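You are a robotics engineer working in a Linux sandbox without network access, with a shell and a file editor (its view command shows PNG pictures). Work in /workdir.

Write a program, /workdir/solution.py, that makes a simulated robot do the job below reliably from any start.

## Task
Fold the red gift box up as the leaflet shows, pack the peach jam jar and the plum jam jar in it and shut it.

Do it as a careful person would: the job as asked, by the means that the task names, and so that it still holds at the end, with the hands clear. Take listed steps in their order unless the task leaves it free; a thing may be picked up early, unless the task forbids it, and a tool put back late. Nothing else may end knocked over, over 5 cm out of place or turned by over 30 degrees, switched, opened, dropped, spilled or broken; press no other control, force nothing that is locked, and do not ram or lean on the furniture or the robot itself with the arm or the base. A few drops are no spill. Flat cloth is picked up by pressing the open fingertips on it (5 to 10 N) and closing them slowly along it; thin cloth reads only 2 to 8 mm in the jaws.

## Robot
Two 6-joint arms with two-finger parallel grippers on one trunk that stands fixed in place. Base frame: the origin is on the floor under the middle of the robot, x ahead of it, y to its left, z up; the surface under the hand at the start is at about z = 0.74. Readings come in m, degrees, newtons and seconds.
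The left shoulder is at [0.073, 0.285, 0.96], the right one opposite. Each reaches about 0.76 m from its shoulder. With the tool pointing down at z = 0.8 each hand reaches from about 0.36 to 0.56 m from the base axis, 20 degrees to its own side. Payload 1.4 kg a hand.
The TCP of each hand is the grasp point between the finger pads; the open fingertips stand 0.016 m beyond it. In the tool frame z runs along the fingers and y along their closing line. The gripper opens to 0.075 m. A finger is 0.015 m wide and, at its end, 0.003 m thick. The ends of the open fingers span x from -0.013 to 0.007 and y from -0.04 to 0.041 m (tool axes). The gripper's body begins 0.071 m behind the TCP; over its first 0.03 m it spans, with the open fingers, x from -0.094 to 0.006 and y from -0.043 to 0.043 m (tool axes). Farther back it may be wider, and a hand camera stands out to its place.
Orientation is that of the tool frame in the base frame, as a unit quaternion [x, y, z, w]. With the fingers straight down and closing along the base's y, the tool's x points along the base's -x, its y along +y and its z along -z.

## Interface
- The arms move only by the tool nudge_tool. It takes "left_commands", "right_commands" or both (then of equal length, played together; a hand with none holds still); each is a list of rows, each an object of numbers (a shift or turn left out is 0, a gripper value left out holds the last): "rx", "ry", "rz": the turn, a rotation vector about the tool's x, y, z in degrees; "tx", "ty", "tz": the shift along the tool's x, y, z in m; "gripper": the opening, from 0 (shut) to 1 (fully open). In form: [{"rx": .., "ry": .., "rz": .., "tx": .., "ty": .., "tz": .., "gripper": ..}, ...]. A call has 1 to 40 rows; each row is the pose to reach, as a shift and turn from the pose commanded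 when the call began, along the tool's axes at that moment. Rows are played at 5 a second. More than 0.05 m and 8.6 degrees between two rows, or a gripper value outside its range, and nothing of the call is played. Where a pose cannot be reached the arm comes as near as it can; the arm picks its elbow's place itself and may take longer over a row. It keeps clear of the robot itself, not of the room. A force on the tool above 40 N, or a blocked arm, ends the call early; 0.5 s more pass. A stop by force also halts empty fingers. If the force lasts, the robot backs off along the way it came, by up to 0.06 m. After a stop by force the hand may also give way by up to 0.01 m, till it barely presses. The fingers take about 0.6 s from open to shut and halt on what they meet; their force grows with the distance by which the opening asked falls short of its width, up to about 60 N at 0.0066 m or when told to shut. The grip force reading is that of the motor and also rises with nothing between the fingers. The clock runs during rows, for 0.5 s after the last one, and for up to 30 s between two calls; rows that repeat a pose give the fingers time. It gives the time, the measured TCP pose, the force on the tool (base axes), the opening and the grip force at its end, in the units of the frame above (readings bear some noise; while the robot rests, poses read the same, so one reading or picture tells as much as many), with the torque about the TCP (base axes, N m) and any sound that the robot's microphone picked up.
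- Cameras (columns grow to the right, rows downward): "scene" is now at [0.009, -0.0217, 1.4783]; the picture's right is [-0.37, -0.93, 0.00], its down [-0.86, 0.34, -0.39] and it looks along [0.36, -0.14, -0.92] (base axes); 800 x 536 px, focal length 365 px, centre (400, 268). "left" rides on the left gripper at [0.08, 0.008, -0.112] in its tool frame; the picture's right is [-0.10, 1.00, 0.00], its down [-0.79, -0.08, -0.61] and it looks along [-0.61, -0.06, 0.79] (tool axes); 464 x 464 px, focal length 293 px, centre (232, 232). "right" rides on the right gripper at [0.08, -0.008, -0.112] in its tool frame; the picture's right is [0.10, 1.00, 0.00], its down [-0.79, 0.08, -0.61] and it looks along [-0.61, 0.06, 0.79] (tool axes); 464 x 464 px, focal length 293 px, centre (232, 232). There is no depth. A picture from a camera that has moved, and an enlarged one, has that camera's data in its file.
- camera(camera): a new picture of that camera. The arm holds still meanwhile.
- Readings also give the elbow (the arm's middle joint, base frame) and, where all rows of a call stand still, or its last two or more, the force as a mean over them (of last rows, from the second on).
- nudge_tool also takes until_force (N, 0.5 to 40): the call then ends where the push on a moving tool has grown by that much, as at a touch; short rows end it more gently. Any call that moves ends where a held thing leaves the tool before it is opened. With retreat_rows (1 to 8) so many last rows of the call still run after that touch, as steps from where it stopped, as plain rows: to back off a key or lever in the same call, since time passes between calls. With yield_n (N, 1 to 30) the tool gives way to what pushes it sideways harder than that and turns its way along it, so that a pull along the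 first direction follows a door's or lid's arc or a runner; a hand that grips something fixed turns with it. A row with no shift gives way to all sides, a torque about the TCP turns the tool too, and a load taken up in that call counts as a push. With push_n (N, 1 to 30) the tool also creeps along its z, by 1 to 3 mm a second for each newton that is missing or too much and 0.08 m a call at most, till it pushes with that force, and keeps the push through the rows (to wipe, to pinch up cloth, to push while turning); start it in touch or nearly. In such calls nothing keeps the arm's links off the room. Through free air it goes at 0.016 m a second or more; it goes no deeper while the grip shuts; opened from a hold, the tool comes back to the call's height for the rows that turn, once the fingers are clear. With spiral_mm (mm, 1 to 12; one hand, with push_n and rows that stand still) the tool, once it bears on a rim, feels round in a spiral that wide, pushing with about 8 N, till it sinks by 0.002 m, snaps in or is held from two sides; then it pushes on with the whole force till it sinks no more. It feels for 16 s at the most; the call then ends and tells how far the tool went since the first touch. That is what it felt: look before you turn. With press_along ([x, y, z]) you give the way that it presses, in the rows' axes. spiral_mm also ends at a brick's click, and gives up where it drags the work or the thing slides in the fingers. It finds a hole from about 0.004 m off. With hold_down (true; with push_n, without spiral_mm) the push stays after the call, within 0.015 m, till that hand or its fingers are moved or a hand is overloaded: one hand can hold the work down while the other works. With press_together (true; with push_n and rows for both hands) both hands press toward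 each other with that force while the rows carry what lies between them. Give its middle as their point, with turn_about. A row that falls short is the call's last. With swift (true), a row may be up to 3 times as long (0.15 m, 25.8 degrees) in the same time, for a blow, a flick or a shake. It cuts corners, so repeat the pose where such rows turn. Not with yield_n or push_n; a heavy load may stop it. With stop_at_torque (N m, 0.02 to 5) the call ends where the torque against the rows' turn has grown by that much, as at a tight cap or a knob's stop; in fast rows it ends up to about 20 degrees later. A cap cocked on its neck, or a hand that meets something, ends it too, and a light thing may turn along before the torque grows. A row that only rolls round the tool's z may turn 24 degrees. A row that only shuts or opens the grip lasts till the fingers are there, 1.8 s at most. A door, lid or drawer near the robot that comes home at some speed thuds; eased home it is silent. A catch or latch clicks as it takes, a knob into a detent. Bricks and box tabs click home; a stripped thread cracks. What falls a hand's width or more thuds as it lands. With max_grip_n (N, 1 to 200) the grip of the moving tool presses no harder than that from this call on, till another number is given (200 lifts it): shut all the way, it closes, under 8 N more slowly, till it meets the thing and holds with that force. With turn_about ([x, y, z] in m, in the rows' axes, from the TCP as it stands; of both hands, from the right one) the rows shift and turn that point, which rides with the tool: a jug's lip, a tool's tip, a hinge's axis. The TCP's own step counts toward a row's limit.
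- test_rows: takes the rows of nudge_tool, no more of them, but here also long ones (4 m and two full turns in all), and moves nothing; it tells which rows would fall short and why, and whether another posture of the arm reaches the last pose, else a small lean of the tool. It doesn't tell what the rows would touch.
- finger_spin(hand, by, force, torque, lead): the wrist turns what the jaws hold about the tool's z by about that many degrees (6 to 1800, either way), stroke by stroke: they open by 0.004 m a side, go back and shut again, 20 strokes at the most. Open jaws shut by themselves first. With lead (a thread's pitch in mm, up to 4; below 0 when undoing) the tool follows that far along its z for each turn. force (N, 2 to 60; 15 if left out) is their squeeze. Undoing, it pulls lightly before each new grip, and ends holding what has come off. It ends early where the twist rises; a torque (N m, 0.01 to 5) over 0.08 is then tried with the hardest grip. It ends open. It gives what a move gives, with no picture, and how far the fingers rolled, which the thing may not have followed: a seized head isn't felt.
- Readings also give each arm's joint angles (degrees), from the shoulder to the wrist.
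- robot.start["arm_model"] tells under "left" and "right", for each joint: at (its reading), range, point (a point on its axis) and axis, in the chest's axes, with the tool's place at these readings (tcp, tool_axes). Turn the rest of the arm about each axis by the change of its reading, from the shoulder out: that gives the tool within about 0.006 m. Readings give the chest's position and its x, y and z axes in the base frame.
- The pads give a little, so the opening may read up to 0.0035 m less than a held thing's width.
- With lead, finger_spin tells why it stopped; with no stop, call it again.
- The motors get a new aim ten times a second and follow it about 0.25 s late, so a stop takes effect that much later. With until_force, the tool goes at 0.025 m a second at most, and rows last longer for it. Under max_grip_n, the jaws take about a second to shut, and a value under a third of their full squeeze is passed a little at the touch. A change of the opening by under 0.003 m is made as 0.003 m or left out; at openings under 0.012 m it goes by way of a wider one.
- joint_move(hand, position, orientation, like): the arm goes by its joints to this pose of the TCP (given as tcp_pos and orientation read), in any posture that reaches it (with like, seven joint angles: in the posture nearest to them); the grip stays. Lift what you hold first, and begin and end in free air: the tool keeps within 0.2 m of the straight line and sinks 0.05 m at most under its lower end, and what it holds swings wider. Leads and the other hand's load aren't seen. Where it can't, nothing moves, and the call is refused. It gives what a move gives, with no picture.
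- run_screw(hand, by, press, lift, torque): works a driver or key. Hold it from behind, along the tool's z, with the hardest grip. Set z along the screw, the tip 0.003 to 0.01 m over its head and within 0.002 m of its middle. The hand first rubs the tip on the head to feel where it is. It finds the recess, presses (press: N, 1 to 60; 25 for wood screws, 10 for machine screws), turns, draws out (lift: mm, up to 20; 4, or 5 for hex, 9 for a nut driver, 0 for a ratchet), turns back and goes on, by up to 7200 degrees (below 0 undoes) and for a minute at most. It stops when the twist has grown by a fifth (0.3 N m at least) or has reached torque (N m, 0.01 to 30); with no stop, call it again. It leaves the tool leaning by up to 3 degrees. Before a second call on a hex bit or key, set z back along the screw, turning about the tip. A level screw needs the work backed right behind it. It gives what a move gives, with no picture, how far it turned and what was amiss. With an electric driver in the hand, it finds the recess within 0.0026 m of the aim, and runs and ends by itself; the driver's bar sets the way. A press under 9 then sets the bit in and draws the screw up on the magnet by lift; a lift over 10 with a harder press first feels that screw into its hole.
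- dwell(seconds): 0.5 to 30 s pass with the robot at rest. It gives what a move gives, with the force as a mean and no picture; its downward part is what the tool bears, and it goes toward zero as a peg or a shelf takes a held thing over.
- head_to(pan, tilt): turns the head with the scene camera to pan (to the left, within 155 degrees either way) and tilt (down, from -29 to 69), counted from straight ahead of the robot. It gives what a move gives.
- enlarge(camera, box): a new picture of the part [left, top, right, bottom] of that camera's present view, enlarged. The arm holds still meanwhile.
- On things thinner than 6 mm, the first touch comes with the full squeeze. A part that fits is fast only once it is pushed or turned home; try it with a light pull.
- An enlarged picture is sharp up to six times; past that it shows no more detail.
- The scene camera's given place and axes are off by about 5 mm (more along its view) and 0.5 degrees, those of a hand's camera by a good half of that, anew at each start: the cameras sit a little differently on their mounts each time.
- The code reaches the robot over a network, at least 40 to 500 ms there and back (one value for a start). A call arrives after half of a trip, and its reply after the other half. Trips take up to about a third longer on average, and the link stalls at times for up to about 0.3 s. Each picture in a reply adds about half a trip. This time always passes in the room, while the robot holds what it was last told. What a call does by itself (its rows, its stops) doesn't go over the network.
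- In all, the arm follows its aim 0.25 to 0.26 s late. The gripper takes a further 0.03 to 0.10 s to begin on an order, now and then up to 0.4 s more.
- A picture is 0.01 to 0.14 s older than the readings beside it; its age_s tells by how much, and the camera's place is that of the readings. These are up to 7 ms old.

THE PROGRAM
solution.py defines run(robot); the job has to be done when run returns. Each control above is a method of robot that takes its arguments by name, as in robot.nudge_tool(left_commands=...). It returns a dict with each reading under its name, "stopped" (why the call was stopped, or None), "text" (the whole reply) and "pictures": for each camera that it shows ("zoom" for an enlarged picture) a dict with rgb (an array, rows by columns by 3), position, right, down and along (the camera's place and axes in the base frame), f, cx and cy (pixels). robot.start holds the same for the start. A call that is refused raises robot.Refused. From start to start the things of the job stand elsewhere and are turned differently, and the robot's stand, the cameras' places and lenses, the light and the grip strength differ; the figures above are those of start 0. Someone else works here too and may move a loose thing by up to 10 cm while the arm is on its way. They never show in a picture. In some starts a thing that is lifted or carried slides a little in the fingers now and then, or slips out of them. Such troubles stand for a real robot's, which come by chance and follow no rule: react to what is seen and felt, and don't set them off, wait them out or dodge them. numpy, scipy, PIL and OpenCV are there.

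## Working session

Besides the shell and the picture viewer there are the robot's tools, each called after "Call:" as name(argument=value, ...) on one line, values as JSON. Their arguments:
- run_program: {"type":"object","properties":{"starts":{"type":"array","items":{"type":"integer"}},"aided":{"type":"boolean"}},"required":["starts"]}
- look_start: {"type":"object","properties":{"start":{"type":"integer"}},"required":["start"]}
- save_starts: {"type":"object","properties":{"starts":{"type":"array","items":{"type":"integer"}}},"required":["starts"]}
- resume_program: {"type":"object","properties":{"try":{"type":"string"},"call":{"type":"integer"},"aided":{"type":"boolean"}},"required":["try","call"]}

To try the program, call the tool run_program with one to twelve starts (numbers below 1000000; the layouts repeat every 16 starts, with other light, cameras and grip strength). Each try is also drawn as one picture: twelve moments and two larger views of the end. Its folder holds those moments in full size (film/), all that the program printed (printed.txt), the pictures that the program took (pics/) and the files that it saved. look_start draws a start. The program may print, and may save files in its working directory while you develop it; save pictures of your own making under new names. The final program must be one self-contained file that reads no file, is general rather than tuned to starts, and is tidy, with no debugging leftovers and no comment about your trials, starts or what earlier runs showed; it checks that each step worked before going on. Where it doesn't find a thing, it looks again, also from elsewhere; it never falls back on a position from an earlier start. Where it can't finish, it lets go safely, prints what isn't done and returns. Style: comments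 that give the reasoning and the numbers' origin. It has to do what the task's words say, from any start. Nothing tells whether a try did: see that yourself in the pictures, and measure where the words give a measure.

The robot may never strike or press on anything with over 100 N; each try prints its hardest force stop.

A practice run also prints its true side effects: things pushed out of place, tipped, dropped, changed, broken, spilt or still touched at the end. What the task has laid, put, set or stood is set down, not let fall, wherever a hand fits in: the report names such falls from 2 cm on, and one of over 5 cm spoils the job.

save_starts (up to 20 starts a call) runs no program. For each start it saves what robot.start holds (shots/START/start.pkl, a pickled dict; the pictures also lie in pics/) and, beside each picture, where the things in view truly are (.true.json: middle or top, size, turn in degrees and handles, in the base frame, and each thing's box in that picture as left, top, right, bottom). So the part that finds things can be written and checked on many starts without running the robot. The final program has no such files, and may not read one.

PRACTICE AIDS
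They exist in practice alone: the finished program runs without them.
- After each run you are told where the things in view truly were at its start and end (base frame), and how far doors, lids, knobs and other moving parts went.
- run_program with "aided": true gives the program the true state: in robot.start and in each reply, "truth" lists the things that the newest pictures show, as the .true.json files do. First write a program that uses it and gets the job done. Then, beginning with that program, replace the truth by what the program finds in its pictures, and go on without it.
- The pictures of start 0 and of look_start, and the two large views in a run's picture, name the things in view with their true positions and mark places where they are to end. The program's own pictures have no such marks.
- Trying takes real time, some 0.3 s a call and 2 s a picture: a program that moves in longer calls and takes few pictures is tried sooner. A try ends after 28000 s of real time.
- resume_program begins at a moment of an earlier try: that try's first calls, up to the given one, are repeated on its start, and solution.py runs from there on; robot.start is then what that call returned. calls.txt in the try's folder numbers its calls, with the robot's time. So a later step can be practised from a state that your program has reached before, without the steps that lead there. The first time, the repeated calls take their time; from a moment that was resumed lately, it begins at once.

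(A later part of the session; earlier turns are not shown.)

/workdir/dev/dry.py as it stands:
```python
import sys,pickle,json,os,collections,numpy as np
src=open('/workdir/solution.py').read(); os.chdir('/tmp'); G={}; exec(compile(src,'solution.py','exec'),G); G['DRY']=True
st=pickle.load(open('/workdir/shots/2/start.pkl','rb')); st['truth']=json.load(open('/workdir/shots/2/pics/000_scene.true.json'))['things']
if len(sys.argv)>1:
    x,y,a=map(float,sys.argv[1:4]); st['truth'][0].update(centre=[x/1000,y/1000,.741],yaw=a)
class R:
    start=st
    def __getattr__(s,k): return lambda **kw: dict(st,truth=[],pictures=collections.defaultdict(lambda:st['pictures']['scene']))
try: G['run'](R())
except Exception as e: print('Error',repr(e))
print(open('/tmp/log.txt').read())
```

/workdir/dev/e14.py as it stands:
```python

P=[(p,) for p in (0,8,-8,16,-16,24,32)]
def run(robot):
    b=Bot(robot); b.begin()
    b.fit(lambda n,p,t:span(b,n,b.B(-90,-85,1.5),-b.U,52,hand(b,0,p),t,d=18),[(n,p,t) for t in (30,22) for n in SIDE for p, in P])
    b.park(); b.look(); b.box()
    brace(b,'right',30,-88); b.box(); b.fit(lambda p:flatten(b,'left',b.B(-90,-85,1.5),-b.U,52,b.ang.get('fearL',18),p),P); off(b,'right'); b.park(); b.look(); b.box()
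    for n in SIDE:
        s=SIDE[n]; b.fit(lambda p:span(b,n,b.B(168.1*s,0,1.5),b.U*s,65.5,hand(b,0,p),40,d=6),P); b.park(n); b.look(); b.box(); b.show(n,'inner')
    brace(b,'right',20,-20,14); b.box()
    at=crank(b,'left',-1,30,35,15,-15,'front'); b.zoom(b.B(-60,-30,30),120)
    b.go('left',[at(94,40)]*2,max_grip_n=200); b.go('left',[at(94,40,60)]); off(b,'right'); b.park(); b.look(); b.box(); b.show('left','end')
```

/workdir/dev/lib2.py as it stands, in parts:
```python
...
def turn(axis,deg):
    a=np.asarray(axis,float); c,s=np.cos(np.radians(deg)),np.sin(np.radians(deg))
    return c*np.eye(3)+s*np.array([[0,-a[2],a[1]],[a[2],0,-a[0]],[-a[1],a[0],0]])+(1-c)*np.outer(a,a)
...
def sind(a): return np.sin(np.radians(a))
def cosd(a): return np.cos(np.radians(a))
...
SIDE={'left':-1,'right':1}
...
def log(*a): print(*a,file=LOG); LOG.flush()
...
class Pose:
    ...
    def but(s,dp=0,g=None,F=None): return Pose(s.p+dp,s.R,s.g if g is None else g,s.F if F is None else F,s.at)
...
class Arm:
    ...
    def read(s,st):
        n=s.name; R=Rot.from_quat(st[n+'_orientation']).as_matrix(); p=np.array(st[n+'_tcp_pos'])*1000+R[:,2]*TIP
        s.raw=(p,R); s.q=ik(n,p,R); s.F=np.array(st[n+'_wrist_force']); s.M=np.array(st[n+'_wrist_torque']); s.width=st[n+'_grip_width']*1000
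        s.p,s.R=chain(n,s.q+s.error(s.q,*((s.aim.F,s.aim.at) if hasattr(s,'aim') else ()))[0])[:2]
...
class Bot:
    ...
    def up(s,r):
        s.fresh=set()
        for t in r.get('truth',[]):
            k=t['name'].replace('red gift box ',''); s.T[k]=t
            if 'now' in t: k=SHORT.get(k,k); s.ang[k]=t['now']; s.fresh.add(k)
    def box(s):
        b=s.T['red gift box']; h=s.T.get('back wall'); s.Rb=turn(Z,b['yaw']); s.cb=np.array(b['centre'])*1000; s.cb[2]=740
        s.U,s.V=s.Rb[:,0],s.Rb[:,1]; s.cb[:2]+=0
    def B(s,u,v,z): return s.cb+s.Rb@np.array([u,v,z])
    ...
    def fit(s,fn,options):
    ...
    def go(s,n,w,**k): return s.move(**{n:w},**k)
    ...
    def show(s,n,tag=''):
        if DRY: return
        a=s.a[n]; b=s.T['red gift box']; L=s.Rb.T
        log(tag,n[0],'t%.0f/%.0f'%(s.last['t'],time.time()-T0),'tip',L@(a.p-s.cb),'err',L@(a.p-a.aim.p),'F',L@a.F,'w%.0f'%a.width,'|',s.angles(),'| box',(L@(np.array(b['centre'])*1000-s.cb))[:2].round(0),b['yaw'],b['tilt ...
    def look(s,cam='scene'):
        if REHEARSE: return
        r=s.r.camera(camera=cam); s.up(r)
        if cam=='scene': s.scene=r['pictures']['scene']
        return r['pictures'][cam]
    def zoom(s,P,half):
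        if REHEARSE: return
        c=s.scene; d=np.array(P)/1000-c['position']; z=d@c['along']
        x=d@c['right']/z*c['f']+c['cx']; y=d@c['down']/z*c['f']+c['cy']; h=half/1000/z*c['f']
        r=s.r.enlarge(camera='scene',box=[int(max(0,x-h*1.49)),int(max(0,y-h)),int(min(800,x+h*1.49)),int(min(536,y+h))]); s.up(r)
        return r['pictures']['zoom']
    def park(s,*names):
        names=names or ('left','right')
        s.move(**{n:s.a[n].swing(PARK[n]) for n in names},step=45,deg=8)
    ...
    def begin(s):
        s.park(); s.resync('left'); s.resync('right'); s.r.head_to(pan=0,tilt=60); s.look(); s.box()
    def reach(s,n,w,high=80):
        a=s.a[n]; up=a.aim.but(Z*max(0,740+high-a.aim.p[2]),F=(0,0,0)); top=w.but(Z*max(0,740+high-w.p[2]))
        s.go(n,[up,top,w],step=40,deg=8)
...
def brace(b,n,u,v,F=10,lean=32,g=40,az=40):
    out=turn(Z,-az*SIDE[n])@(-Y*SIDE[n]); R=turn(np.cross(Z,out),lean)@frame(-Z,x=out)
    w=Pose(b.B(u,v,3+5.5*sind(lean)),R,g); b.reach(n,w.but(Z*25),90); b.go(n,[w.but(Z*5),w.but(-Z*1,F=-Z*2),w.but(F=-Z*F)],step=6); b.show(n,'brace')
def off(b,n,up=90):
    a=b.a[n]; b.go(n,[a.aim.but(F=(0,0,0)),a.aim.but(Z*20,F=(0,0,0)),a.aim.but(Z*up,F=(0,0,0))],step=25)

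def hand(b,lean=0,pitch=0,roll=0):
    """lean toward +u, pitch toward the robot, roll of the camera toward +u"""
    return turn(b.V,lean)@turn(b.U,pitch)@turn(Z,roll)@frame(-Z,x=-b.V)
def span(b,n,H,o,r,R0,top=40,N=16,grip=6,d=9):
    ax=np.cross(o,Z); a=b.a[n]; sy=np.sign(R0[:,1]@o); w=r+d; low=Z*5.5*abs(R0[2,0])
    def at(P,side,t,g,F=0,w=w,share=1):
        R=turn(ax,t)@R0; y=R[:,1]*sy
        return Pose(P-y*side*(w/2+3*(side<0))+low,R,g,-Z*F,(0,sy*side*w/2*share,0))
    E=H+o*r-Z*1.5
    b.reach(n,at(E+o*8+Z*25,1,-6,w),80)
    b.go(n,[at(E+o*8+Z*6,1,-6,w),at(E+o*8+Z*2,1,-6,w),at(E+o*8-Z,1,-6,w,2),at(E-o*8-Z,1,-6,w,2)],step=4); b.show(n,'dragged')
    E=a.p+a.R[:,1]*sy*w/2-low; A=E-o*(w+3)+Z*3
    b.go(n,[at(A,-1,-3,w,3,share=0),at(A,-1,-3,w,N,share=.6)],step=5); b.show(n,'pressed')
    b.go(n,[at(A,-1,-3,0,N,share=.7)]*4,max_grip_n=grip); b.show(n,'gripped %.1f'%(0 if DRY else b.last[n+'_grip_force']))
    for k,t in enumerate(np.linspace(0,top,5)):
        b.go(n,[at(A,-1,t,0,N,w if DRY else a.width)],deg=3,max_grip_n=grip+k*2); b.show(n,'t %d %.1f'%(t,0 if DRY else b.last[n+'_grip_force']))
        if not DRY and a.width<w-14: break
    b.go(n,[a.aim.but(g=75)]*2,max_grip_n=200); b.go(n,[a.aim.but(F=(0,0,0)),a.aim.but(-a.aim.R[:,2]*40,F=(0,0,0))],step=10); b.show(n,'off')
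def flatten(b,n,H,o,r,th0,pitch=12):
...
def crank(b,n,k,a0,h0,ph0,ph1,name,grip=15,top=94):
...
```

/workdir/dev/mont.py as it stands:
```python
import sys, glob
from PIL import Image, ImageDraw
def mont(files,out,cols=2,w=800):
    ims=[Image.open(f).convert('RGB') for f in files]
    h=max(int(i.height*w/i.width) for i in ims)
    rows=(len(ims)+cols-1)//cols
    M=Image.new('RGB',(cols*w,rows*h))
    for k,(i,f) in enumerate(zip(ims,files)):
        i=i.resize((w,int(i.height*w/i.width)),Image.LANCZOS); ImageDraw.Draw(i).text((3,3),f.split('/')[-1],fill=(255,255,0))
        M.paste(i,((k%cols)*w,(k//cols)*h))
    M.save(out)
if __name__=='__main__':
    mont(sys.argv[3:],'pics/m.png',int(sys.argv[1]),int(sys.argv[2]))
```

```bash
cd /workdir && python3 - <<'EOF'
s=open('dev/e14.py').read()
i=s.index("    at=crank")
s=s[:i]+'''    def front(p0,p1):
        at=crank(b,'left',-1,30,35,p0,p1,'front'); b.zoom(b.B(-60,-30,30),120)
        b.go('left',[at(94,40)]*2,max_grip_n=200); b.go('left',[at(94,40,60)])
    b.fit(front,[(20,-15),(20,-5),(20,5),(10,0),(10,10)]); off(b,'right'); b.park(); b.look(); b.box(); b.show('left','end')
'''
open('dev/e14.py','w').write(s)
EOF
cat dev/lib2.py dev/e14.py > solution.py && time python3 dev/dry.py | cut -c1-150 | tail -5
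```

```text
   no (20, -5) arms would meet -1
   no (20, 5) arms would meet -1
   no (10, 0) arms would meet -1
   no (10, 10) arms would meet -1

real	0m1.632s
user	0m1.796s
sys	0m0.040s
```

Call:
resume_program(try="031_start2", call=62, aided=true)

```text
start 2: the program crashed; ended at 297 s after 52 calls; force stops 0; side effects: jam box is still touched; picture: runs/033_start2/film.png
truly, at the start (base frame, m): red gift box middle [0.408, -0.059, 0.741], turned -94.0 degrees; peach jam jar middle [0.488, 0.273, 0.761], turned -65.0 degrees; red gift box inside top [0.412, -0.059, 0.743], turned -94.0 degrees; plum jam jar middle [0.243, -0.339, 0.761], turned -74.0 degrees; red gift box right front ear middle [0.312, -0.168, 0.741], turned to -0.0 degrees (shut 90.0, open 0.0); red gift box right wall top middle [0.397, -0.223, 0.741], turned to 0.0 degrees (shut 90.0, open 0.0); red gift box right inner wall middle [0.395, -0.26, 0.741], turned to 0.0 degrees (shut 90.0, open 0.0); red gift box right outer wall middle [0.4, -0.186, 0.741], turned to -0.0 degrees (shut 90.0, open 0.0); red gift box right back ear middle [0.489, -0.179, 0.741], turned to 0.0 degrees (shut 90.0, open 0.0); red gift box front wall middle [0.318, -0.053, 0.741], turned to 0.0 degrees (shut 90.0, open 0.0); red gift box back wall middle [0.498, -0.064, 0.741], turned to -0.0 degrees (shut 90.0, open 0.0); red gift box right lid wing middle [0.58, -0.177, 0.741], turned to 0.0 degrees (shut 90.0, open 0.0); red gift box left front ear middle [0.326, 0.062, 0.741], turned to -0.0 degrees (shut 90.0, open 0.0); red gift box lid middle [0.587, -0.07, 0.741], turned to -0.0 degrees (shut 90.0, open 0.0); red gift box left outer wall middle [0.416, 0.069, 0.741],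 turned to -0.0 degrees (shut 90.0, open 0.0); red gift box left back ear middle [0.504, 0.051, 0.741], turned to 0.0 degrees (shut 90.0, open 0.0)
truly, at the end (base frame, m): red gift box middle [0.41, -0.049, 0.741], turned -94.0 degrees; peach jam jar middle [0.488, 0.273, 0.761], turned -65.0 degrees; red gift box inside top [0.414, -0.05, 0.743], turned -94.0 degrees; plum jam jar middle [0.243, -0.339, 0.761], turned -74.0 degrees; red gift box front wall middle [0.32, -0.043, 0.742], turned to 0.0 degrees (shut 90.0, open 0.0); red gift box right front ear middle [0.315, -0.132, 0.767], turned to 91.4 degrees (shut 90.0, open 0.0); red gift box right outer wall middle [0.401, -0.177, 0.742], turned to 0.0 degrees (shut 90.0, open 0.0); red gift box back wall middle [0.5, -0.056, 0.741], turned to -0.0 degrees (shut 90.0, open 0.0); red gift box right back ear middle [0.492, -0.144, 0.767], turned to 92.8 degrees (shut 90.0, open 0.0); red gift box right wall top middle [0.398, -0.214, 0.742], turned to -0.2 degrees (shut 90.0, open 0.0); red gift box left outer wall middle [0.419, 0.078, 0.742], turned to 0.0 degrees (shut 90.0, open 0.0); red gift box left front ear middle [0.329, 0.072, 0.742], turned to 0.2 degrees (shut 90.0, open 0.0); red gift box left back ear middle [0.505, 0.033, 0.767], turned to 92.8 degrees (shut 90.0, open 0.0); red gift box right inner wall middle [0.395, -0.249, 0.75], turned to 15.1 degrees (shut 90.0, open 0.0); red gift box left wall top middle [0.422, 0.115, 0.742], turned to -0.4 degrees (shut 90.0, open 0.0); red gift box lid middle [0.589, -0.062, 0.742], turned to 0.0 degrees (shut 90.0, open 0.0)
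truly, parts that move: red gift box right front ear turns from 90 (shut) to 0 (open) degrees: -0 at the start, -0 to 172 on the way, 91.4 at the end; red gift box right wall top turns from 90 (shut) to 0 (open) degrees: 0 at the start, -0.4 to 6.6 on the way, -0.2 at the end; red gift box right inner wall turns from 90 (shut) to 0 (open) degrees: 0 at the start, 0 to 41.1 on the way, 15.1 at the end; red gift box right outer wall turns from 90 (shut) to 0 (open) degrees: -0 at the start, -0.1 to -0 on the way, 0 at the end; red gift box right back ear turns from 90 (shut) to 0 (open) degrees: 0 at the start, 0 to 172 on the way, 92.8 at the end; red gift box front wall turns from 90 (shut) to 0 (open) degrees: 0 at the start, 0 to 0 on the way, 0 at the end; red gift box back wall turns from 90 (shut) to 0 (open) degrees: -0 at the start, -0 to -0 on the way, -0 at the end; red gift box right lid wing turns from 90 (shut) to 0 (open) degrees: 0 at the start, 0 to 0 on the way, 0 at the end
Traceback (most recent call last):
  File "solution.py", line 256, in run
    b.fit(front,[(20,-15),(20,-5),(20,5),(10,0),(10,10)]); off(b,'right'); b.park(); b.look(); b.box(); b.show('left','end')
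    ~~~~~^^^^^^^^^^^^^^^^^^^^^^^^^^^^^^^^^^^^^^^^^^^^^^^^
  File "solution.py", line 155, in fit
    raise RuntimeError(f'nothing fits: {why}')
RuntimeError: nothing fits: arms would meet -1
```

```bash
cd /workdir; cut -c1-180 $(ls -d runs/* | tail -1)/log.txt | sed 's/bear[LR]=9[0-9] //g; s/fearR=9[0-9] //'
```

```text
cal 2 /workdir/runs/033_start2
resync left [-0.3 -0.6 -0.5] 186.3
resync right [ 0.2 -0.1  0.2] 187.0
FIT ('left', 8, 30)
dragged l t195/399 tip [-112.6  -86.4    3.9] err [-13.4  -1.4   0.5] F [-3.1  0.2  4.1] w70 | | box [0. 0.] -94.0 0
pressed l t198/405 tip [-113.7  -83.     4.1] err [-1.2  3.3  1.5] F [ 2.   0.2 17.9] w69 | | box [0. 0.] -94.0 0
gripped 4.7 l t200/408 tip [-113.   -83.5    4. ] err [-0.5  2.9  1.4] F [ 0.4  0.5 17.5] w65 | | box [-1. -0.] -94.0 0
t 0 8.8 l t201/411 tip [-109.9  -84.5    5.8] err [0.1 1.8 1.2] F [-0.6 -0.6 16.4] w60 | fearL=1 | box [-2. -0.] -94.0 0
t 7 0.0 l t203/416 tip [-104.1  -84.     8.4] err [ 2.9  2.3 -0.4] F [-0.4 -0.5 14.9] w39 | | box [-4. -0.] -94.0 0
off l t207/426 tip [-105.7  -92.    45.2] err [-3.8 -0.1 -2.9] F [ 0.9  0.6 -1.2] w75 | | box [-3. -1.] -94.0 0
brace r t219/444 tip [ 29.3 -88.    7.8] err [-0.7 -0.   1.9] F [ 0.6 -2.3 14.1] w40 | | box [0. 0.] -94.0 0
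FIT (0,)
flat l t228/468 tip [-59.1 -87.    4.3] err [-6.  -2.  -4.8] F [-0.6 -0.8  4.1] w0 | | box [0. 0.] -94.0 0
rest l t231/477 tip [-113.1  -86.4   93.7] err [-1.6 -1.4 -1.6] F [ 0.3 -1.  -1.2] w0 | | box [0. 0.] -94.0 0
FIT (16,)
dragged l t245/495 tip [-202.4   -1.5    3.9] err [-12.4  -1.5  -0.3] F [-2.4 -0.3  2.5] w72 | | box [0. 0.] -94.0 0
pressed l t248/500 tip [-203.     1.2    4.5] err [-0.7  3.1  1.8] F [ 2.2  0.8 16.2] w71 | | box [0. 0.] -94.0 0
gripped 3.9 l t250/504 tip [-203.2    0.8    4.4] err [-1.   2.7  1.8] F [ 0.6  1.3 13.3] w64 | | box [-2. -0.] -94.0 0
t 0 4.0 l t251/507 tip [-201.1   -0.4    5.6] err [-2.4  1.5  1. ] F [-1.6 -0.3 17. ] w64 | innerL=2 | box [-2. -0.] -94.0 0
t 10 11.1 l t252/511 tip [-200.4   -0.4   11.5] err [-2.2  1.5  0.8] F [-1.9  0.1 14.7] w62 | innerL=12 | box [-2. -0.] -94.0 0
t 20 8.1 l t253/515 tip [-198.1   -1.2   17. ] err [-2.4  0.6  0.7] F [-1.3 -1.1 17.1] w62 | innerL=21 | box [-2. -0.] -94.0 0
t 30 7.9 l t254/519 tip [-195.    -2.2   22.5] err [-2.2 -0.3  0.9] F [-2.  -0.2 16.4] w62 | innerL=31 | box [-2. -0.] -94.0 0
t 40 15.7 l t256/521 tip [-191.3   -3.2   27.4] err [-1.9 -1.3  1.1] F [-1.2  0.4 16.7] w61 | innerL=41 | box [-2. -0.] -94.0 0
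off l t260/528 tip [-167.4  -12.8   53.2] err [-2.7  0.1 -2.6] F [-1.6 -1.7 -0.3] w75 | innerL=13 | box [0. 0.] -94.0 0
inner l t264/534 tip [-514.7 -172.5  214.7] err [-0.7  2.8 -0.3] F [-1.2  1.9  0.8] w0 | innerL=13 | box [0. 0.] -94.0 0
FIT (0,)
dragged r t271/542 tip [197.1  -0.4   2.5] err [ 7.  -0.4 -0.2] F [1.7 0.2 2.1] w71 | | box [-3. -0.] -94.0 0
pressed r t273/546 tip [199.8   1.    1. ] err [2.9 1.4 0.4] F [-2.5  0.8 17.1] w71 | | box [-3. -0.] -94.0 0
gripped 10.3 r t274/549 tip [199.9   1.    1. ] err [2.9 1.3 0.4] F [ 0.2  0.5 15.6] w70 | | box [-3. -0.] -94.0 0
t 0 9.6 r t275/551 tip [198.1   0.6   2.2] err [ 2.   0.9 -0.3] F [ 1.6  0.5 15.7] w69 | innerR=2 | box [-3. -0.] -94.0 0
t 10 7.8 r t276/553 tip [197.3   0.4   9.1] err [ 2.   0.7 -0.1] F [ 2.9 -0.7 15.9] w69 | innerR=9 topR=4 | box [-3. -0.] -94.0 0
t 20 8.0 r t278/556 tip [196.4  -0.2  15.6] err [2.9 0.1 0.2] F [ 0.5 -0.3 15.6] w66 | innerR=16 topR=7 | box [-3. -0.] -94.0 0
t 30 16.0 r t280/559 tip [193.8  -0.1  21. ] err [4.3 0.2 0.3] F [ 0.6  1.3 15.2] w62 | innerR=31 topR=1 | box [-4.  1.] -94.0 0
t 40 15.0 r t281/562 tip [190.2  -1.   26.2] err [ 6.1 -0.7  1.9] F [ 1.6 -0.2 13.5] w62 | innerR=41 topR=1 | box [-4.  1.] -94.0 0
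off r t285/570 tip [160.1  -0.2  54.3] err [ 1.7  0.1 -0.6] F [ 1.6 -1.5  0.7] w75 | innerR=15 | box [-6.  1.] -94.0 0
inner r t289/575 tip [ 430.3 -109.7  213.2] err [ 0.5  0.6 -1.8] F [-1.  -1.5 -1.4] w0 | innerL=13 innerR=15 | box [0. 0.] -94.0 0
brace r t297/589 tip [ 19.7 -19.2   7.6] err [-0.3  0.8  1.6] F [ 1.5  0.7 15.8] w40 | innerR=15 | box [0. 0.] -94.0 0
```

```bash
cd /workdir && python3 - <<'EOF'
s=open('dev/lib2.py').read()
old=s[s.index("    b.go(n,[at(E+o*8+Z*6,1,-6,w)"):s.index("    E=a.p+a.R[:,1]*sy*w/2-low")]
new='''    b.go(n,[at(E+o*8+Z*6,1,-6,w),at(E+o*8+Z*2,1,-6,w),at(E+o*8-Z,1,-6,w,1.5),at(E-o*10-Z,1,-6,w,1.5)],step=4); b.show(n,'dragged')
    for i in range(3):
        short=(a.p+a.R[:,1]*sy*w/2-E)@o+3
        if short<1: break
        b.go(n,[a.aim.but(-o*(short+1))],step=4); b.show(n,'dragged')
'''
s=s.replace(old,new)
s=s.replace("def span(b,n,H,o,r,R0,top=40,N=16,grip=6,d=9)","def span(b,n,H,o,r,R0,top=40,N=18,grip=8,d=9)").replace("np.linspace(0,top,5)","np.linspace(3,top,4)")
s+='''
def trim(b,n,tol=1.,mask=(1,1,1)):
    a=b.a[n]; goal=a.aim.p.copy()
    for i in range(3):
        e=(goal-a.p)*mask
        if np.linalg.norm(e)<tol: break
        b.go(n,[a.aim.but(e)],step=5)
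    return a.aim.p-goal
def roll(b,n,pitch,v=-5):
    s=SIDE[n]; a=b.a[n]
    def tipB(u,z,lam,g,F=0):
        R=hand(b,lam*s,pitch); y=R[:,1]*np.sign(R[:,1]@b.U*s)
        return Pose(b.B(u*s,v,z)+y*(g/2+1.5),R,g,-Z*F)
    def on(al,be,lam,g,rho=48):
        t=al+be; return tipB(93.3+70*cosd(al)+rho*cosd(t)+3.5*sind(t),1.5+70*sind(al)+rho*sind(t)-3.5*cosd(t),lam,g)
    def tipA(z,lam,g,u=96): 
        return tipB(u-(g+1.5)*cosd(lam),z+(g+1.5)*sind(lam),lam,g)
    w=tipB(246,7,35,0); b.reach(n,w.but(Z*25),90); b.go(n,[w,tipB(215,7,35,0)],step=8); b.show(n,'under')
    for k,p in enumerate([(15,22,35,0),(30,30,35,0),(45,40,35,10),(55,55,30,35),(62,75,27,48),(70,90,25,48),(80,95,25,48),(90,92,25,48)]):
        b.go(n,[on(*p)],step=8); b.show(n,f'roll {p[:2]}')
    b.zoom(b.B(70*s,0,40),110)
    for p in [(55,12,48),(50,0,48),(35,0,48),(25,0,36),(20,0,22),(18,0,12),(18,0,0)]:
        b.go(n,[tipA(*p)]*2,step=8,max_grip_n=40); b.show(n,f'down {p} %.0f'%(0 if DRY else b.last[n+'_grip_force']))
    b.zoom(b.B(70*s,0,40),110)
    b.go(n,[tipA(18,0,30,105)]*2,max_grip_n=200); b.go(n,[a.aim.but(-a.aim.R[:,2]*80)]); b.show(n,'rolled')
'''
open('dev/lib2.py','w').write(s)
open('dev/e14.py','w').write('''
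P=[(p,) for p in (0,8,-8,16,-16,24,32)]
def run(robot):
    b=Bot(robot); b.begin()
    b.fit(lambda n,p,t:span(b,n,b.B(-90,-85,1.5),-b.U,52,hand(b,0,p),t,d=16),[(n,p,t) for t in (30,22) for n in SIDE for p, in P])
    b.park(); b.look(); b.box()
    brace(b,'right',30,-88); b.box(); b.fit(lambda p:flatten(b,'left',b.B(-90,-85,1.5),-b.U,52,b.ang.get('fearL',18),p),P); off(b,'right'); b.park(); b.look(); b.box()
    brace(b,'right',55,-20,14); b.box()
    def front(p0,p1):
        at=crank(b,'left',-1,30,35,p0,p1,'front'); b.zoom(b.B(-60,-30,30),120)
        b.go('left',[at(94,40)]*2,max_grip_n=200); b.go('left',[at(94,40,60)])
    b.fit(front,[(20,-15),(20,-5),(20,5),(10,0),(10,10)]); off(b,'right'); b.park(); b.look(); b.box(); b.show('left','end')
    brace(b,'right',55,10,14); b.box()
    def back(p0,p1):
        at=crank(b,'left',1,25,38,p0,p1,'back'); b.zoom(b.B(-60,30,30),120)
        b.go('left',[at(94,40)]*2,max_grip_n=200); b.go('left',[at(94,40,60)])
    b.fit(back,[(0,45),(10,45),(20,45)]); off(b,'right'); b.park(); b.look(); b.box(); b.show('left','end')
''')
EOF
cat dev/lib2.py dev/e14.py > solution.py && time python3 dev/dry.py 410 -49 -94 | cut -c1-150 | tail -12; grep -n camera runs/033_start2/calls.txt | tail -4; tail -4 runs/033_start2/calls.txt
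```

```text
cal 2 /tmp
   no ('left', 0, 30) margin left [ 49.3  64.6  50.7  87.5 108.4  47.6] [-73.  -85.   55.1]
FIT ('left', 8, 30)
FIT (0,)
   no (20, -15) out of reach left [404.1  39.6 813.7]
FIT (20, -5)
   no (0, 45) out of reach left [492.5  33.4 830. ]
FIT (10, 45)

77:77 211.7 s camera
86:86 237.9 s camera
99:99 264.5 s camera
112:112 289.1 s camera
111 289.0 s nudge_tool
112 289.1 s camera
113 292.7 s nudge_tool
114 297.3 s nudge_tool
real	0m1.842s
user	0m1.824s
sys	0m0.078s
```

```bash
cd /workdir && python3 - <<'EOF'
s=open('dev/e14.py').read()
s=s.replace("    brace(b,'right',55,-20,14)","""    for n in SIDE:
        s=SIDE[n]; b.fit(lambda p:span(b,n,b.B(168.1*s,0,1.5),b.U*s,65.5,hand(b,0,p),40,d=6),P); b.park(n); b.look(); b.box(); b.show(n,'inner')
    brace(b,'right',55,-20,14)""")
open('dev/e14.py','w').write(s)
EOF
cat dev/lib2.py dev/e14.py > solution.py && python3 dev/dry.py 410 -49 -94 | grep -c Error
```

```text
0
```

Call:
resume_program(try="031_start2", call=62, aided=true)

```text
start 2: the program ran to its end; ended at 358 s after 84 calls; force stops 0; side effects: none; picture: runs/034_start2/film.png
truly, at the start (base frame, m): red gift box middle [0.408, -0.059, 0.741], turned -94.0 degrees; peach jam jar middle [0.488, 0.273, 0.761], turned -65.0 degrees; red gift box inside top [0.412, -0.059, 0.743], turned -94.0 degrees; plum jam jar middle [0.243, -0.339, 0.761], turned -74.0 degrees; red gift box right front ear middle [0.312, -0.168, 0.741], turned to -0.0 degrees (shut 90.0, open 0.0); red gift box right wall top middle [0.397, -0.223, 0.741], turned to 0.0 degrees (shut 90.0, open 0.0); red gift box right inner wall middle [0.395, -0.26, 0.741], turned to 0.0 degrees (shut 90.0, open 0.0); red gift box right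 outer wall middle [0.4, -0.186, 0.741], turned to -0.0 degrees (shut 90.0, open 0.0); red gift box right back ear middle [0.489, -0.179, 0.741], turned to 0.0 degrees (shut 90.0, open 0.0); red gift box front wall middle [0.318, -0.053, 0.741], turned to 0.0 degrees (shut 90.0, open 0.0); red gift box back wall middle [0.498, -0.064, 0.741], turned to -0.0 degrees (shut 90.0, open 0.0); red gift box right lid wing middle [0.58, -0.177, 0.741], turned to 0.0 degrees (shut 90.0, open 0.0); red gift box left front ear middle [0.326, 0.062, 0.741], turned to -0.0 degrees (shut 90.0, open 0.0); red gift box lid middle [0.587, -0.07, 0.741], turned to -0.0 degrees (shut 90.0, open 0.0); red gift box left outer wall middle [0.416, 0.069, 0.741], turned to -0.0 degrees (shut 90.0, open 0.0); red gift box left back ear middle [0.504, 0.051, 0.741], turned to 0.0 degrees (shut 90.0, open 0.0)
truly, at the end (base frame, m): red gift box middle [0.409, -0.048, 0.75], turned -91.0 degrees; peach jam jar middle [0.488, 0.273, 0.761], turned -65.0 degrees; red gift box inside top [0.413, -0.048, 0.751], turned -91.0 degrees; plum jam jar middle [0.243, -0.339, 0.761], turned -74.0 degrees; red gift box right inner wall middle [0.409, -0.249, 0.759], turned to 15.3 degrees (shut 90.0, open 0.0); red gift box right wall top middle [0.408, -0.213, 0.75], turned to -0.2 degrees (shut 90.0, open 0.0); red gift box right front ear middle [0.324, -0.137, 0.788], turned to 91.3 degrees (shut 90.0, open 0.0); red gift box right outer wall middle [0.408, -0.176, 0.75], turned to 0.0 degrees (shut 90.0, open 0.0); red gift box left inner wall middle [0.413, 0.152, 0.759], turned to 15.7 degrees (shut 90.0, open 0.0); red gift box left wall top middle [0.411, 0.117, 0.75], turned to -0.2 degrees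 (shut 90.0, open 0.0); red gift box right back ear middle [0.496, -0.138, 0.767], turned to 92.8 degrees (shut 90.0, open 0.0)
truly, parts that move: red gift box right front ear turns from 90 (shut) to 0 (open) degrees: -0 at the start, -0 to 91.6 on the way, 91.3 at the end; red gift box right wall top turns from 90 (shut) to 0 (open) degrees: 0 at the start, -0.5 to 4.4 on the way, -0.2 at the end; red gift box right inner wall turns from 90 (shut) to 0 (open) degrees: 0 at the start, -0.1 to 41.3 on the way, 15.3 at the end; red gift box right outer wall turns from 90 (shut) to 0 (open) degrees: -0 at the start, -0.1 to -0 on the way, 0 at the end; red gift box right back ear turns from 90 (shut) to 0 (open) degrees: 0 at the start, 0 to 93 on the way, 92.8 at the end; red gift box front wall turns from 90 (shut) to 0 (open) degrees: 0 at the start, 0 to 0 on the way, 0 at the end; red gift box back wall turns from 90 (shut) to 0 (open) degrees: -0 at the start, -0 to 35.6 on the way, 9.5 at the end; red gift box right lid wing turns from 90 (shut) to 0 (open) degrees: 0 at the start, 0 to 0 on the way, 0 at the end
```

```bash
cd /workdir; cut -c1-180 $(ls -d runs/* | tail -1)/log.txt | sed 's/bear[LR]=9[0-9] //g; s/fearR=9[0-9] //; s/inner[LR]=1[0-9] //g' | grep -v -E "^(off|t 15|t 27|t 3 |pressed|resync)"
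```

```text
cal 2 /workdir/runs/034_start2
FIT ('left', 8, 30)
dragged l t195/14 tip [-111.2  -86.4    3.7] err [-13.   -1.4   0.4] F [-3.  -1.2  4. ] w68 | | box [0. 0.] -94.0 0
dragged l t196/17 tip [-108.2  -86.6    3.1] err [-17.1  -1.6  -0.2] F [-3.2  0.1  3. ] w68 | | box [1. 0.] -93.0 0
dragged l t197/19 tip [-104.   -87.3    3.5] err [-17.   -2.3   0.2] F [-3.5 -1.   3.2] w68 | | box [2. 0.] -93.0 0
gripped 5.8 l t202/33 tip [-104.5  -83.9    4.5] err [-0.6  3.5  1.6] F [ 2.2  0.9 17.7] w65 | | box [1. 0.] -93.0 0
t 12 0.1 l t206/42 tip [-96.9 -84.    9.9] err [ 3.6  3.3 -2. ] F [ 4.1 -0.3 16.1] w33 | fearL=2 | box [1. 0.] -93.0 0
brace r t222/65 tip [ 30.1 -86.9   7.7] err [0.1 1.1 1.8] F [ 0.6 -1.7 11.7] w40 | fearL=2 | box [0. 0.] -93.0 0
FIT (0,)
flat l t231/88 tip [-62.4 -88.4   4.6] err [-9.4 -3.4 -4.5] F [-2.3  0.7  5.6] w0 | fearL=2 | box [0. 0.] -93.0 0
rest l t235/96 tip [-112.9  -85.5   91.9] err [-1.4 -0.5 -3.4] F [ 0.4  0.8 -0.5] w0 | fearL=2 | box [0. 0.] -93.0 0
FIT (16,)
dragged l t248/116 tip [-197.8   -1.7    4.2] err [-9.8 -1.7 -0. ] F [-1.3 -0.2  2. ] w72 | fearL=2 | box [0. 0.] -93.0 0
dragged l t249/116 tip [-196.1   -1.9    3.8] err [-12.   -1.9  -0.4] F [-1.9 -0.8  3.3] w72 | fearL=2 | box [0. 0.] -93.0 0
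dragged l t250/117 tip [-194.9   -1.9    3.8] err [-12.9  -1.9  -0.4] F [-1.9 -0.5  1.9] w72 | fearL=2 | box [1. 0.] -93.0 0
gripped 7.8 l t256/130 tip [-198.3    0.9    4.4] err [-3.6  3.1  2. ] F [-0.7  1.3 17.4] w67 | fearL=2 | box [1. 0.] -93.0 0
t 40 9.8 l t260/140 tip [-187.6   -3.4   28.1] err [-4.9 -1.1  1.3] F [-0.9  1.  18.4] w63 | fearL=2 innerL=42 | box [1. 0.] -93.0 0
inner l t269/157 tip [-524.1 -167.3  214.9] err [-1.2  0.3 -0.1] F [-0.1 -0.1  0.5] w0 | | box [0. 0.] -93.0 0
FIT (0,)
dragged r t276/166 tip [192.9  -0.2   3. ] err [ 4.8 -0.2  0.2] F [ 0.2 -2.6  0.1] w71 | | box [-7.  1.] -93.0 0
gripped 9.4 r t279/176 tip [195.6   2.2   1.2] err [2.9 2.3 0.4] F [ 0.4  0.7 18.7] w69 | | box [-8.  2.] -93.0 0
t 40 14.2 r t285/191 tip [184.9   0.1  25.9] err [4.9 0.1 1.3] F [ 2.5 -0.9 16.7] w62 | fearL=2 innerR=41 | box [-10.   1.] -93.0 0
inner r t293/206 tip [ 428.9 -119.2  213.9] err [ 1.   1.6 -1.1] F [ 0.4  0.1 -0.4] w0 | | box [0. 0.] -93.0 0
brace r t301/218 tip [ 55.3 -19.5   7. ] err [0.3 0.5 1.1] F [-0.   0.4 15. ] w40 | fearL=2 | box [0. 0.] -93.0 0
FIT (20, -5)
pinched l t309/237 tip [-87.5 -86.5  21.8] err [ 0.5 -0.5  1.1] F [0.3 0.  0.1] w0 | fearL=2 | box [0. 0.] -93.0 0
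crank 24 l t310/242 tip [-87.9 -71.3  30.7] err [ 0.1 -0.3  0.7] F [-0.1 -0.7  0.6] w0 | fearL=2 | box [0. 0.] -93.0 0
crank 48 l t312/246 tip [-88.5 -54.3  32. ] err [-0.5 -0.6  0.2] F [-0.2 -1.   0.6] w0 | fearL=2 | box [0. 0.] -93.0 0
crank 72 l t313/248 tip [-87.  -36.6  27.2] err [1.  0.7 1.3] F [0.4 0.8 0. ] w0 | fearL=2 | box [0. 0.] -93.0 0
crank 96 l t314/250 tip [-87.1 -27.2  17.6] err [0.9 0.5 0.7] F [-0.2 -1.4 -0.1] w0 | fearL=2 | box [0. 0.] -93.0 0
down l t315/252 tip [-89.5 -25.7   4.6] err [-1.5  0.2 -9.9] F [-0.4 -2.4  2.4] w0 | fearL=2 | box [0. 0.] -93.0 0
end l t324/273 tip [-510.2 -168.4  213.9] err [ 0.6  1.6 -1.1] F [-1.   1.9  2.1] w0 | | box [0. 0.] -93.0 0
brace r t332/288 tip [55.1 10.1  6.9] err [0.1 0.1 1. ] F [ 0.6 -0.6 15. ] w39 | fearL=2 | box [0. 0.] -93.0 0
FIT (10, 45)
pinched l t341/309 tip [-89.1  80.   24.8] err [-1.1  0.8  0.9] F [-0.8 -0.  -0.1] w3 | | box [0. 0.] -93.0 0
crank 24 l t342/314 tip [-88.4  73.6  29. ] err [-0.4  9.6 -1.5] F [-0.6  3.   0.5] w3 | back=10 bearL=89 | box [0. 0.] -93.0 0
crank 48 l t343/322 tip [-90.5  62.3  32. ] err [-2.5 14.6  2.1] F [0.9 4.5 0.6] w3 | back=20 | box [-1. -3.] -92.0 0
crank 72 l t345/329 tip [-90.8  53.2  33.9] err [-2.8 20.  11.8] F [-0.7  4.6  0.9] w3 | back=30 | box [-1. -5.] -91.0 0
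crank 96 l t346/334 tip [-90.1  50.6  33.9] err [-2.1 25.2 21.6] F [-0.9  2.9  4.6] w3 | back=35 bearL=89 | box [-1. -5.] -91.0 0
down l t347/340 tip [-87.5  52.7  35.8] err [ 0.5 28.6 26. ] F [-1.6  2.3 12. ] w3 | back=36 bearL=89 | box [-1. -5.] -91.0 0
end l t358/358 tip [-514.4 -149.5  212.7] err [ 1.  -1.4 -2.3] F [ 1.3 -1.7 -1.5] w0 | | box [0. 0.] -91.0 8
```

```bash
cd /workdir && cat > dev/e15.py <<'EOF'
P=[(p,) for p in (0,8,-8,16,-16,24,32)]
def shot(b,n):
    if DRY: return
    s=SIDE[n]; r=b.r.enlarge(camera=n,box=[92,232-10,372,232+110]); b.up(r)
def span2(b,n,H,o,r,R0,name,top=24,N=18,grip=8,d=9,t0=-3,ramp=0):
    ax=np.cross(o,Z); a=b.a[n]; sy=np.sign(R0[:,1]@o); w=r+d; low=Z*5.5*abs(R0[2,0])
    def at(P,side,t,g,F=0,w=w,share=1):
        R=turn(ax,t)@R0; y=R[:,1]*sy
        return Pose(P-y*side*(w/2+3*(side<0))+low,R,g,-Z*F,(0,sy*side*w/2*share,0))
    E=H+o*r-Z*1.5
    b.reach(n,at(E+o*6+Z*20,1,-6,w),60)
    b.go(n,[at(E+o*6+Z*2,1,-6,w),at(E+o*6-Z,1,-6,w,1.),at(E-o*14-Z,1,-6,w,1.)],step=6)
    for i in range(3):
        short=(a.p+a.R[:,1]*sy*w/2-E)@o+2
        if short<1: break
        b.go(n,[a.aim.but(-o*(short+2))],step=4)
    b.show(n,'dragged')
    E=a.p+a.R[:,1]*sy*w/2-low; E[2]=740; A=E-o*(w+3)+Z*3
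    b.go(n,[at(A,-1,t0,w,3,share=0),at(A,-1,t0,w,N,share=.6)],step=8); shot(b,n)
    b.go(n,[at(A,-1,t0,0,N,share=.6)]*4,max_grip_n=grip); shot(b,n); out=[]
    for k,t in enumerate(np.arange(0,top+1,4)):
        if not DRY: out.append('%.0f/%.1f/%.1f/%.1f'%(b.ang[name],a.width,b.last[n+'_grip_force'],np.degrees(np.arcsin(a.R[2,1]*sy))))
        b.go(n,[at(A,-1,t,0,N,w if DRY else a.width)],deg=4,max_grip_n=grip+k*ramp)
        if k==2: shot(b,n)
        if not DRY and a.width<w-14: break
    if not DRY: log(name,n,(d,t0,grip,ramp,N),' '.join(out),'%.0f'%b.ang[name])
    b.go(n,[a.aim.but(g=75)]*2,max_grip_n=200); b.go(n,[a.aim.but(F=(0,0,0)),a.aim.but(-a.aim.R[:,2]*40,F=(0,0,0))],step=20)
def run(robot):
    b=Bot(robot); b.begin(); alt=b.cb[1]>0
    for k,s,name,prm in ((-1,-1,'fearL',(9,-3,8,0)),(-1,1,'fearR',(9,-5,4,.5)),(1,1,'bearR',(16,-5,8,1)),(1,-1,'bearL',(9,-5,12,1))):
        d,t0,grip,ramp=prm
        if alt: d,t0,grip,ramp={'fearL':(9,-5,4,.5),'fearR':(16,-3,8,1),'bearR':(9,-3,4,.5),'bearL':(9,-5,8,1)}[name]
        try: b.fit(lambda n,p,t:span2(b,n,b.B(90*s,85*k,1.5),b.U*s,52,hand(b,0,p),name,t,18,grip,d,t0,ramp),[(n,p,t) for t in (24,16) for p, in P for n in SIDE])
        except RuntimeError as e: log(e)
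        b.park(); b.look(); b.box()
EOF
cat dev/lib2.py dev/e15.py > solution.py && python3 dev/dry.py | grep -E "FIT|Error|nothing";  python3 dev/dry.py 393 63 -83| grep -E "FIT|Error|nothing"
```

```text
FIT ('left', 0, 24)
FIT ('right', 0, 24)
FIT ('right', 8, 24)
FIT ('left', 24, 24)
FIT ('left', 0, 24)
FIT ('left', 0, 24)
FIT ('right', 24, 24)
FIT ('left', 8, 24)
```

Call:
run_program(starts=[2,13], aided=true)

```text
start 2: the program ran to its end; ended at 110 s after 63 calls; force stops 0; side effects: none; picture: runs/035_start2/film.png
truly, at the start (base frame, m): red gift box middle [0.408, -0.059, 0.741], turned -94.0 degrees; peach jam jar middle [0.488, 0.273, 0.761], turned -65.0 degrees; red gift box inside top [0.412, -0.059, 0.743], turned -94.0 degrees; plum jam jar middle [0.243, -0.339, 0.761], turned -74.0 degrees; red gift box right front ear middle [0.312, -0.168, 0.741], turned to -0.0 degrees (shut 90.0, open 0.0); red gift box right wall top middle [0.397, -0.223, 0.741], turned to 0.0 degrees (shut 90.0, open 0.0); red gift box right inner wall middle [0.395, -0.26, 0.741], turned to 0.0 degrees (shut 90.0, open 0.0); red gift box right outer wall middle [0.4, -0.186, 0.741], turned to -0.0 degrees (shut 90.0, open 0.0); red gift box right back ear middle [0.489, -0.179, 0.741], turned to 0.0 degrees (shut 90.0, open 0.0); red gift box front wall middle [0.318, -0.053, 0.741], turned to 0.0 degrees (shut 90.0, open 0.0); red gift box back wall middle [0.498, -0.064, 0.741], turned to -0.0 degrees (shut 90.0, open 0.0); red gift box right lid wing middle [0.58, -0.177, 0.741], turned to 0.0 degrees (shut 90.0, open 0.0); red gift box left front ear middle [0.326, 0.062, 0.741], turned to -0.0 degrees (shut 90.0, open 0.0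); red gift box lid middle [0.587, -0.07, 0.741], turned to -0.0 degrees (shut 90.0, open 0.0); red gift box left outer wall middle [0.416, 0.069, 0.741], turned to -0.0 degrees (shut 90.0, open 0.0); red gift box left back ear middle [0.504, 0.051, 0.741], turned to 0.0 degrees (shut 90.0, open 0.0)
truly, at the end (base frame, m): red gift box middle [0.407, -0.048, 0.742], turned -94.0 degrees; peach jam jar middle [0.488, 0.273, 0.761], turned -65.0 degrees; red gift box inside top [0.411, -0.048, 0.743], turned -94.0 degrees; plum jam jar middle [0.243, -0.339, 0.761], turned -74.0 degrees; red gift box right inner wall middle [0.393, -0.249, 0.742], turned to 0.0 degrees (shut 90.0, open 0.0); red gift box right wall top middle [0.395, -0.212, 0.742], turned to 0.0 degrees (shut 90.0, open 0.0); red gift box right front ear middle [0.31, -0.156, 0.745], turned to 7.9 degrees (shut 90.0, open 0.0); red gift box right outer wall middle [0.398, -0.175, 0.742], turned to -0.0 degrees (shut 90.0, open 0.0); red gift box left inner wall middle [0.422, 0.153, 0.742], turned to -0.0 degrees (shut 90.0, open 0.0); red gift box right back ear middle [0.488, -0.169, 0.742], turned to 0.7 degrees (shut 90.0, open 0.0); red gift box left wall top middle [0.419, 0.116, 0.742], turned to 0.0 degrees (shut 90.0, open 0.0)
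truly, parts that move: red gift box right front ear turns from 90 (shut) to 0 (open) degrees: -0 at the start, -0 to 28.9 on the way, 7.9 at the end; red gift box right wall top turns from 90 (shut) to 0 (open) degrees: 0 at the start, 0 to 0 on the way, 0 at the end; red gift box right inner wall turns from 90 (shut) to 0 (open) degrees: 0 at the start, 0 to 0 on the way, 0 at the end; red gift box right outer wall turns from 90 (shut) to 0 (open) degrees: -0 at the start, -0 to -0 on the way, -0 at the end; red gift box right back ear turns from 90 (shut) to 0 (open) degrees: 0 at the start, 0 to 4.7 on the way, 0.7 at the end; red gift box front wall turns from 90 (shut) to 0 (open) degrees: 0 at the start, 0 to 0 on the way, -0 at the end; red gift box back wall turns from 90 (shut) to 0 (open) degrees: -0 at the start, -0 to -0 on the way, -0 at the end; red gift box right lid wing turns from 90 (shut) to 0 (open) degrees: 0 at the start, 0 to 0.1 on the way, 0.1 at the end

start 13: the program ran to its end; ended at 136 s after 78 calls; force stops 0; side effects: none; picture: runs/035_start13/film.png
truly, at the start (base frame, m): red gift box middle [0.393, 0.063, 0.741], turned -83.0 degrees; peach jam jar middle [0.379, 0.373, 0.761], turned 123.0 degrees; red gift box inside top [0.397, 0.063, 0.743], turned -83.0 degrees; plum jam jar middle [0.475, -0.242, 0.761], turned 105.0 degrees; red gift box left outer wall middle [0.378, 0.19, 0.741], turned to -0.0 degrees (shut 90.0, open 0.0); red gift box left wall top middle [0.374, 0.227, 0.741], turned to 0.0 degrees (shut 90.0, open 0.0); red gift box left front ear middle [0.291, 0.167, 0.741], turned to -0.0 degrees (shut 90.0, open 0.0); red gift box left inner wall middle [0.37, 0.263, 0.741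], turned to 0.0 degrees (shut 90.0, open 0.0); red gift box left back ear middle [0.468, 0.188, 0.741], turned to 0.0 degrees (shut 90.0, open 0.0); red gift box front wall middle [0.303, 0.053, 0.741], turned to 0.0 degrees (shut 90.0, open 0.0); red gift box back wall middle [0.483, 0.073, 0.741], turned to -0.0 degrees (shut 90.0, open 0.0); red gift box left lid wing middle [0.559, 0.19, 0.741], turned to 0.0 degrees (shut 90.0, open 0.0); red gift box right front ear middle [0.318, -0.062, 0.741], turned to -0.0 degrees (shut 90.0, open 0.0); red gift box lid middle [0.571, 0.084, 0.741], turned to -0.0 degrees (shut 90.0, open 0.0); red gift box right outer wall middle [0.408, -0.064, 0.741], turned to -0.0 degrees (shut 90.0, open 0.0); red gift box right back ear middle [0.495, -0.041, 0.741], turned to 0.0 degrees (shut 90.0, open 0.0)
truly, at the end (base frame, m): red gift box middle [0.394, 0.052, 0.742], turned -83.0 degrees; peach jam jar middle [0.379, 0.373, 0.761], turned 123.0 degrees; red gift box inside top [0.398, 0.053, 0.743], turned -83.0 degrees; plum jam jar middle [0.475, -0.242, 0.761], turned 105.0 degrees; red gift box left inner wall middle [0.369, 0.252, 0.742], turned to 0.0 degrees (shut 90.0, open 0.0); red gift box left wall top middle [0.373, 0.216, 0.742], turned to 0.0 degrees (shut 90.0, open 0.0); red gift box left outer wall middle [0.378, 0.179, 0.742], turned to -0.0 degrees (shut 90.0, open 0.0); red gift box left front ear middle [0.291, 0.155, 0.745], turned to 7.0 degrees (shut 90.0, open 0.0); red gift box right inner wall middle [0.419, -0.148, 0.742], turned to -0.0 degrees (shut 90.0, open 0.0); red gift box left back ear middle [0.468, 0.177, 0.744], turned to 6.4 degrees (shut 90.0, open 0.0); red gift box right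 wall top middle [0.415, -0.111, 0.742], turned to -0.0 degrees (shut 90.0, open 0.0)
truly, parts that move: red gift box left outer wall turns from 90 (shut) to 0 (open) degrees: -0 at the start, -0 to -0 on the way, -0 at the end; red gift box left wall top turns from 90 (shut) to 0 (open) degrees: 0 at the start, 0 to 0 on the way, 0 at the end; red gift box left front ear turns from 90 (shut) to 0 (open) degrees: -0 at the start, -0 to 29.1 on the way, 7 at the end; red gift box left inner wall turns from 90 (shut) to 0 (open) degrees: 0 at the start, 0 to 0 on the way, 0 at the end; red gift box left back ear turns from 90 (shut) to 0 (open) degrees: 0 at the start, 0 to 27.9 on the way, 6.4 at the end; red gift box front wall turns from 90 (shut) to 0 (open) degrees: 0 at the start, 0 to 0 on the way, -0 at the end; red gift box back wall turns from 90 (shut) to 0 (open) degrees: -0 at the start, -0 to -0 on the way, 0 at the end; red gift box left lid wing turns from 90 (shut) to 0 (open) degrees: 0 at the start, 0 to 0.1 on the way, 0.1 at the end
```

```bash
cd /workdir; for d in $(ls -d runs/* | tail -2); do cut -c1-220 $d/log.txt | grep -E "^[bf]ear|FIT"; done; python3 dev/mont.py 6 330 $(ls runs/035_start2/pics/*zoom*.png runs/035_start13/pics/*zoom*.png)
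```

```text
FIT ('left', 0, 24)
fearL left (9, -5, 4, 0.5, 18) 0/49.0/6.4/-3.0 5/49.0/6.1/2.4 9/49.0/6.2/6.3 13/49.0/6.6/10.4 18/49.0/6.2/14.6 21/49.0/5.6/18.5 25/49.0/5.8/22.0 29
FIT ('left', 0, 24)
fearR left (16, -3, 8, 1, 18) 0/67.0/7.1/-2.3 4/67.0/6.0/0.1 8/67.0/5.0/3.9 14/66.5/8.1/8.2 19/66.0/10.4/12.2 24/65.5/8.0/16.3 29/62.0/9.8/20.7 9
FIT ('right', 24, 24)
bearR right (9, -3, 4, 0.5, 18) -0/59.0/4.7/-2.4 1/59.0/4.6/-0.7 6/58.7/4.2/3.2 10/58.5/3.6/6.8 15/56.0/8.0/11.2 20/55.8/7.8/15.3 24/55.5/4.9/18.8 8
FIT ('left', 8, 24)
bearL left (9, -5, 8, 1, 18) 0/47.3/6.1/-2.6 4/47.3/5.6/1.7 8/47.3/5.2/5.2 12/47.0/11.9/9.7 16/47.0/11.2/13.5 20/47.0/11.0/17.9 24/47.0/10.9/21.8 28
FIT ('left', 0, 24)
fearL left (9, -3, 8, 0, 18) 0/59.8/11.6/-2.8 3/59.8/10.9/-0.6 7/59.8/9.5/3.4 12/59.5/8.2/7.8 17/59.2/6.5/11.7 22/58.8/5.4/15.6 24/55.8/6.9/20.1 28
FIT ('right', 0, 24)
fearR right (9, -5, 4, 0.5, 18) 0/47.9/4.9/-2.9 5/47.9/4.8/2.3 9/47.9/4.9/6.6 13/47.9/4.9/10.4 17/47.9/4.6/14.3 21/47.9/3.9/18.4 25/47.9/4.1/22.3 29
FIT ('right', 8, 24)
bearR right (16, -5, 8, 1, 18) 0/52.0/5.3/-2.5 5
FIT ('left', 24, 24)
bearL left (9, -5, 12, 1, 18) 0/40.5/9.4/-3.2 -1
```

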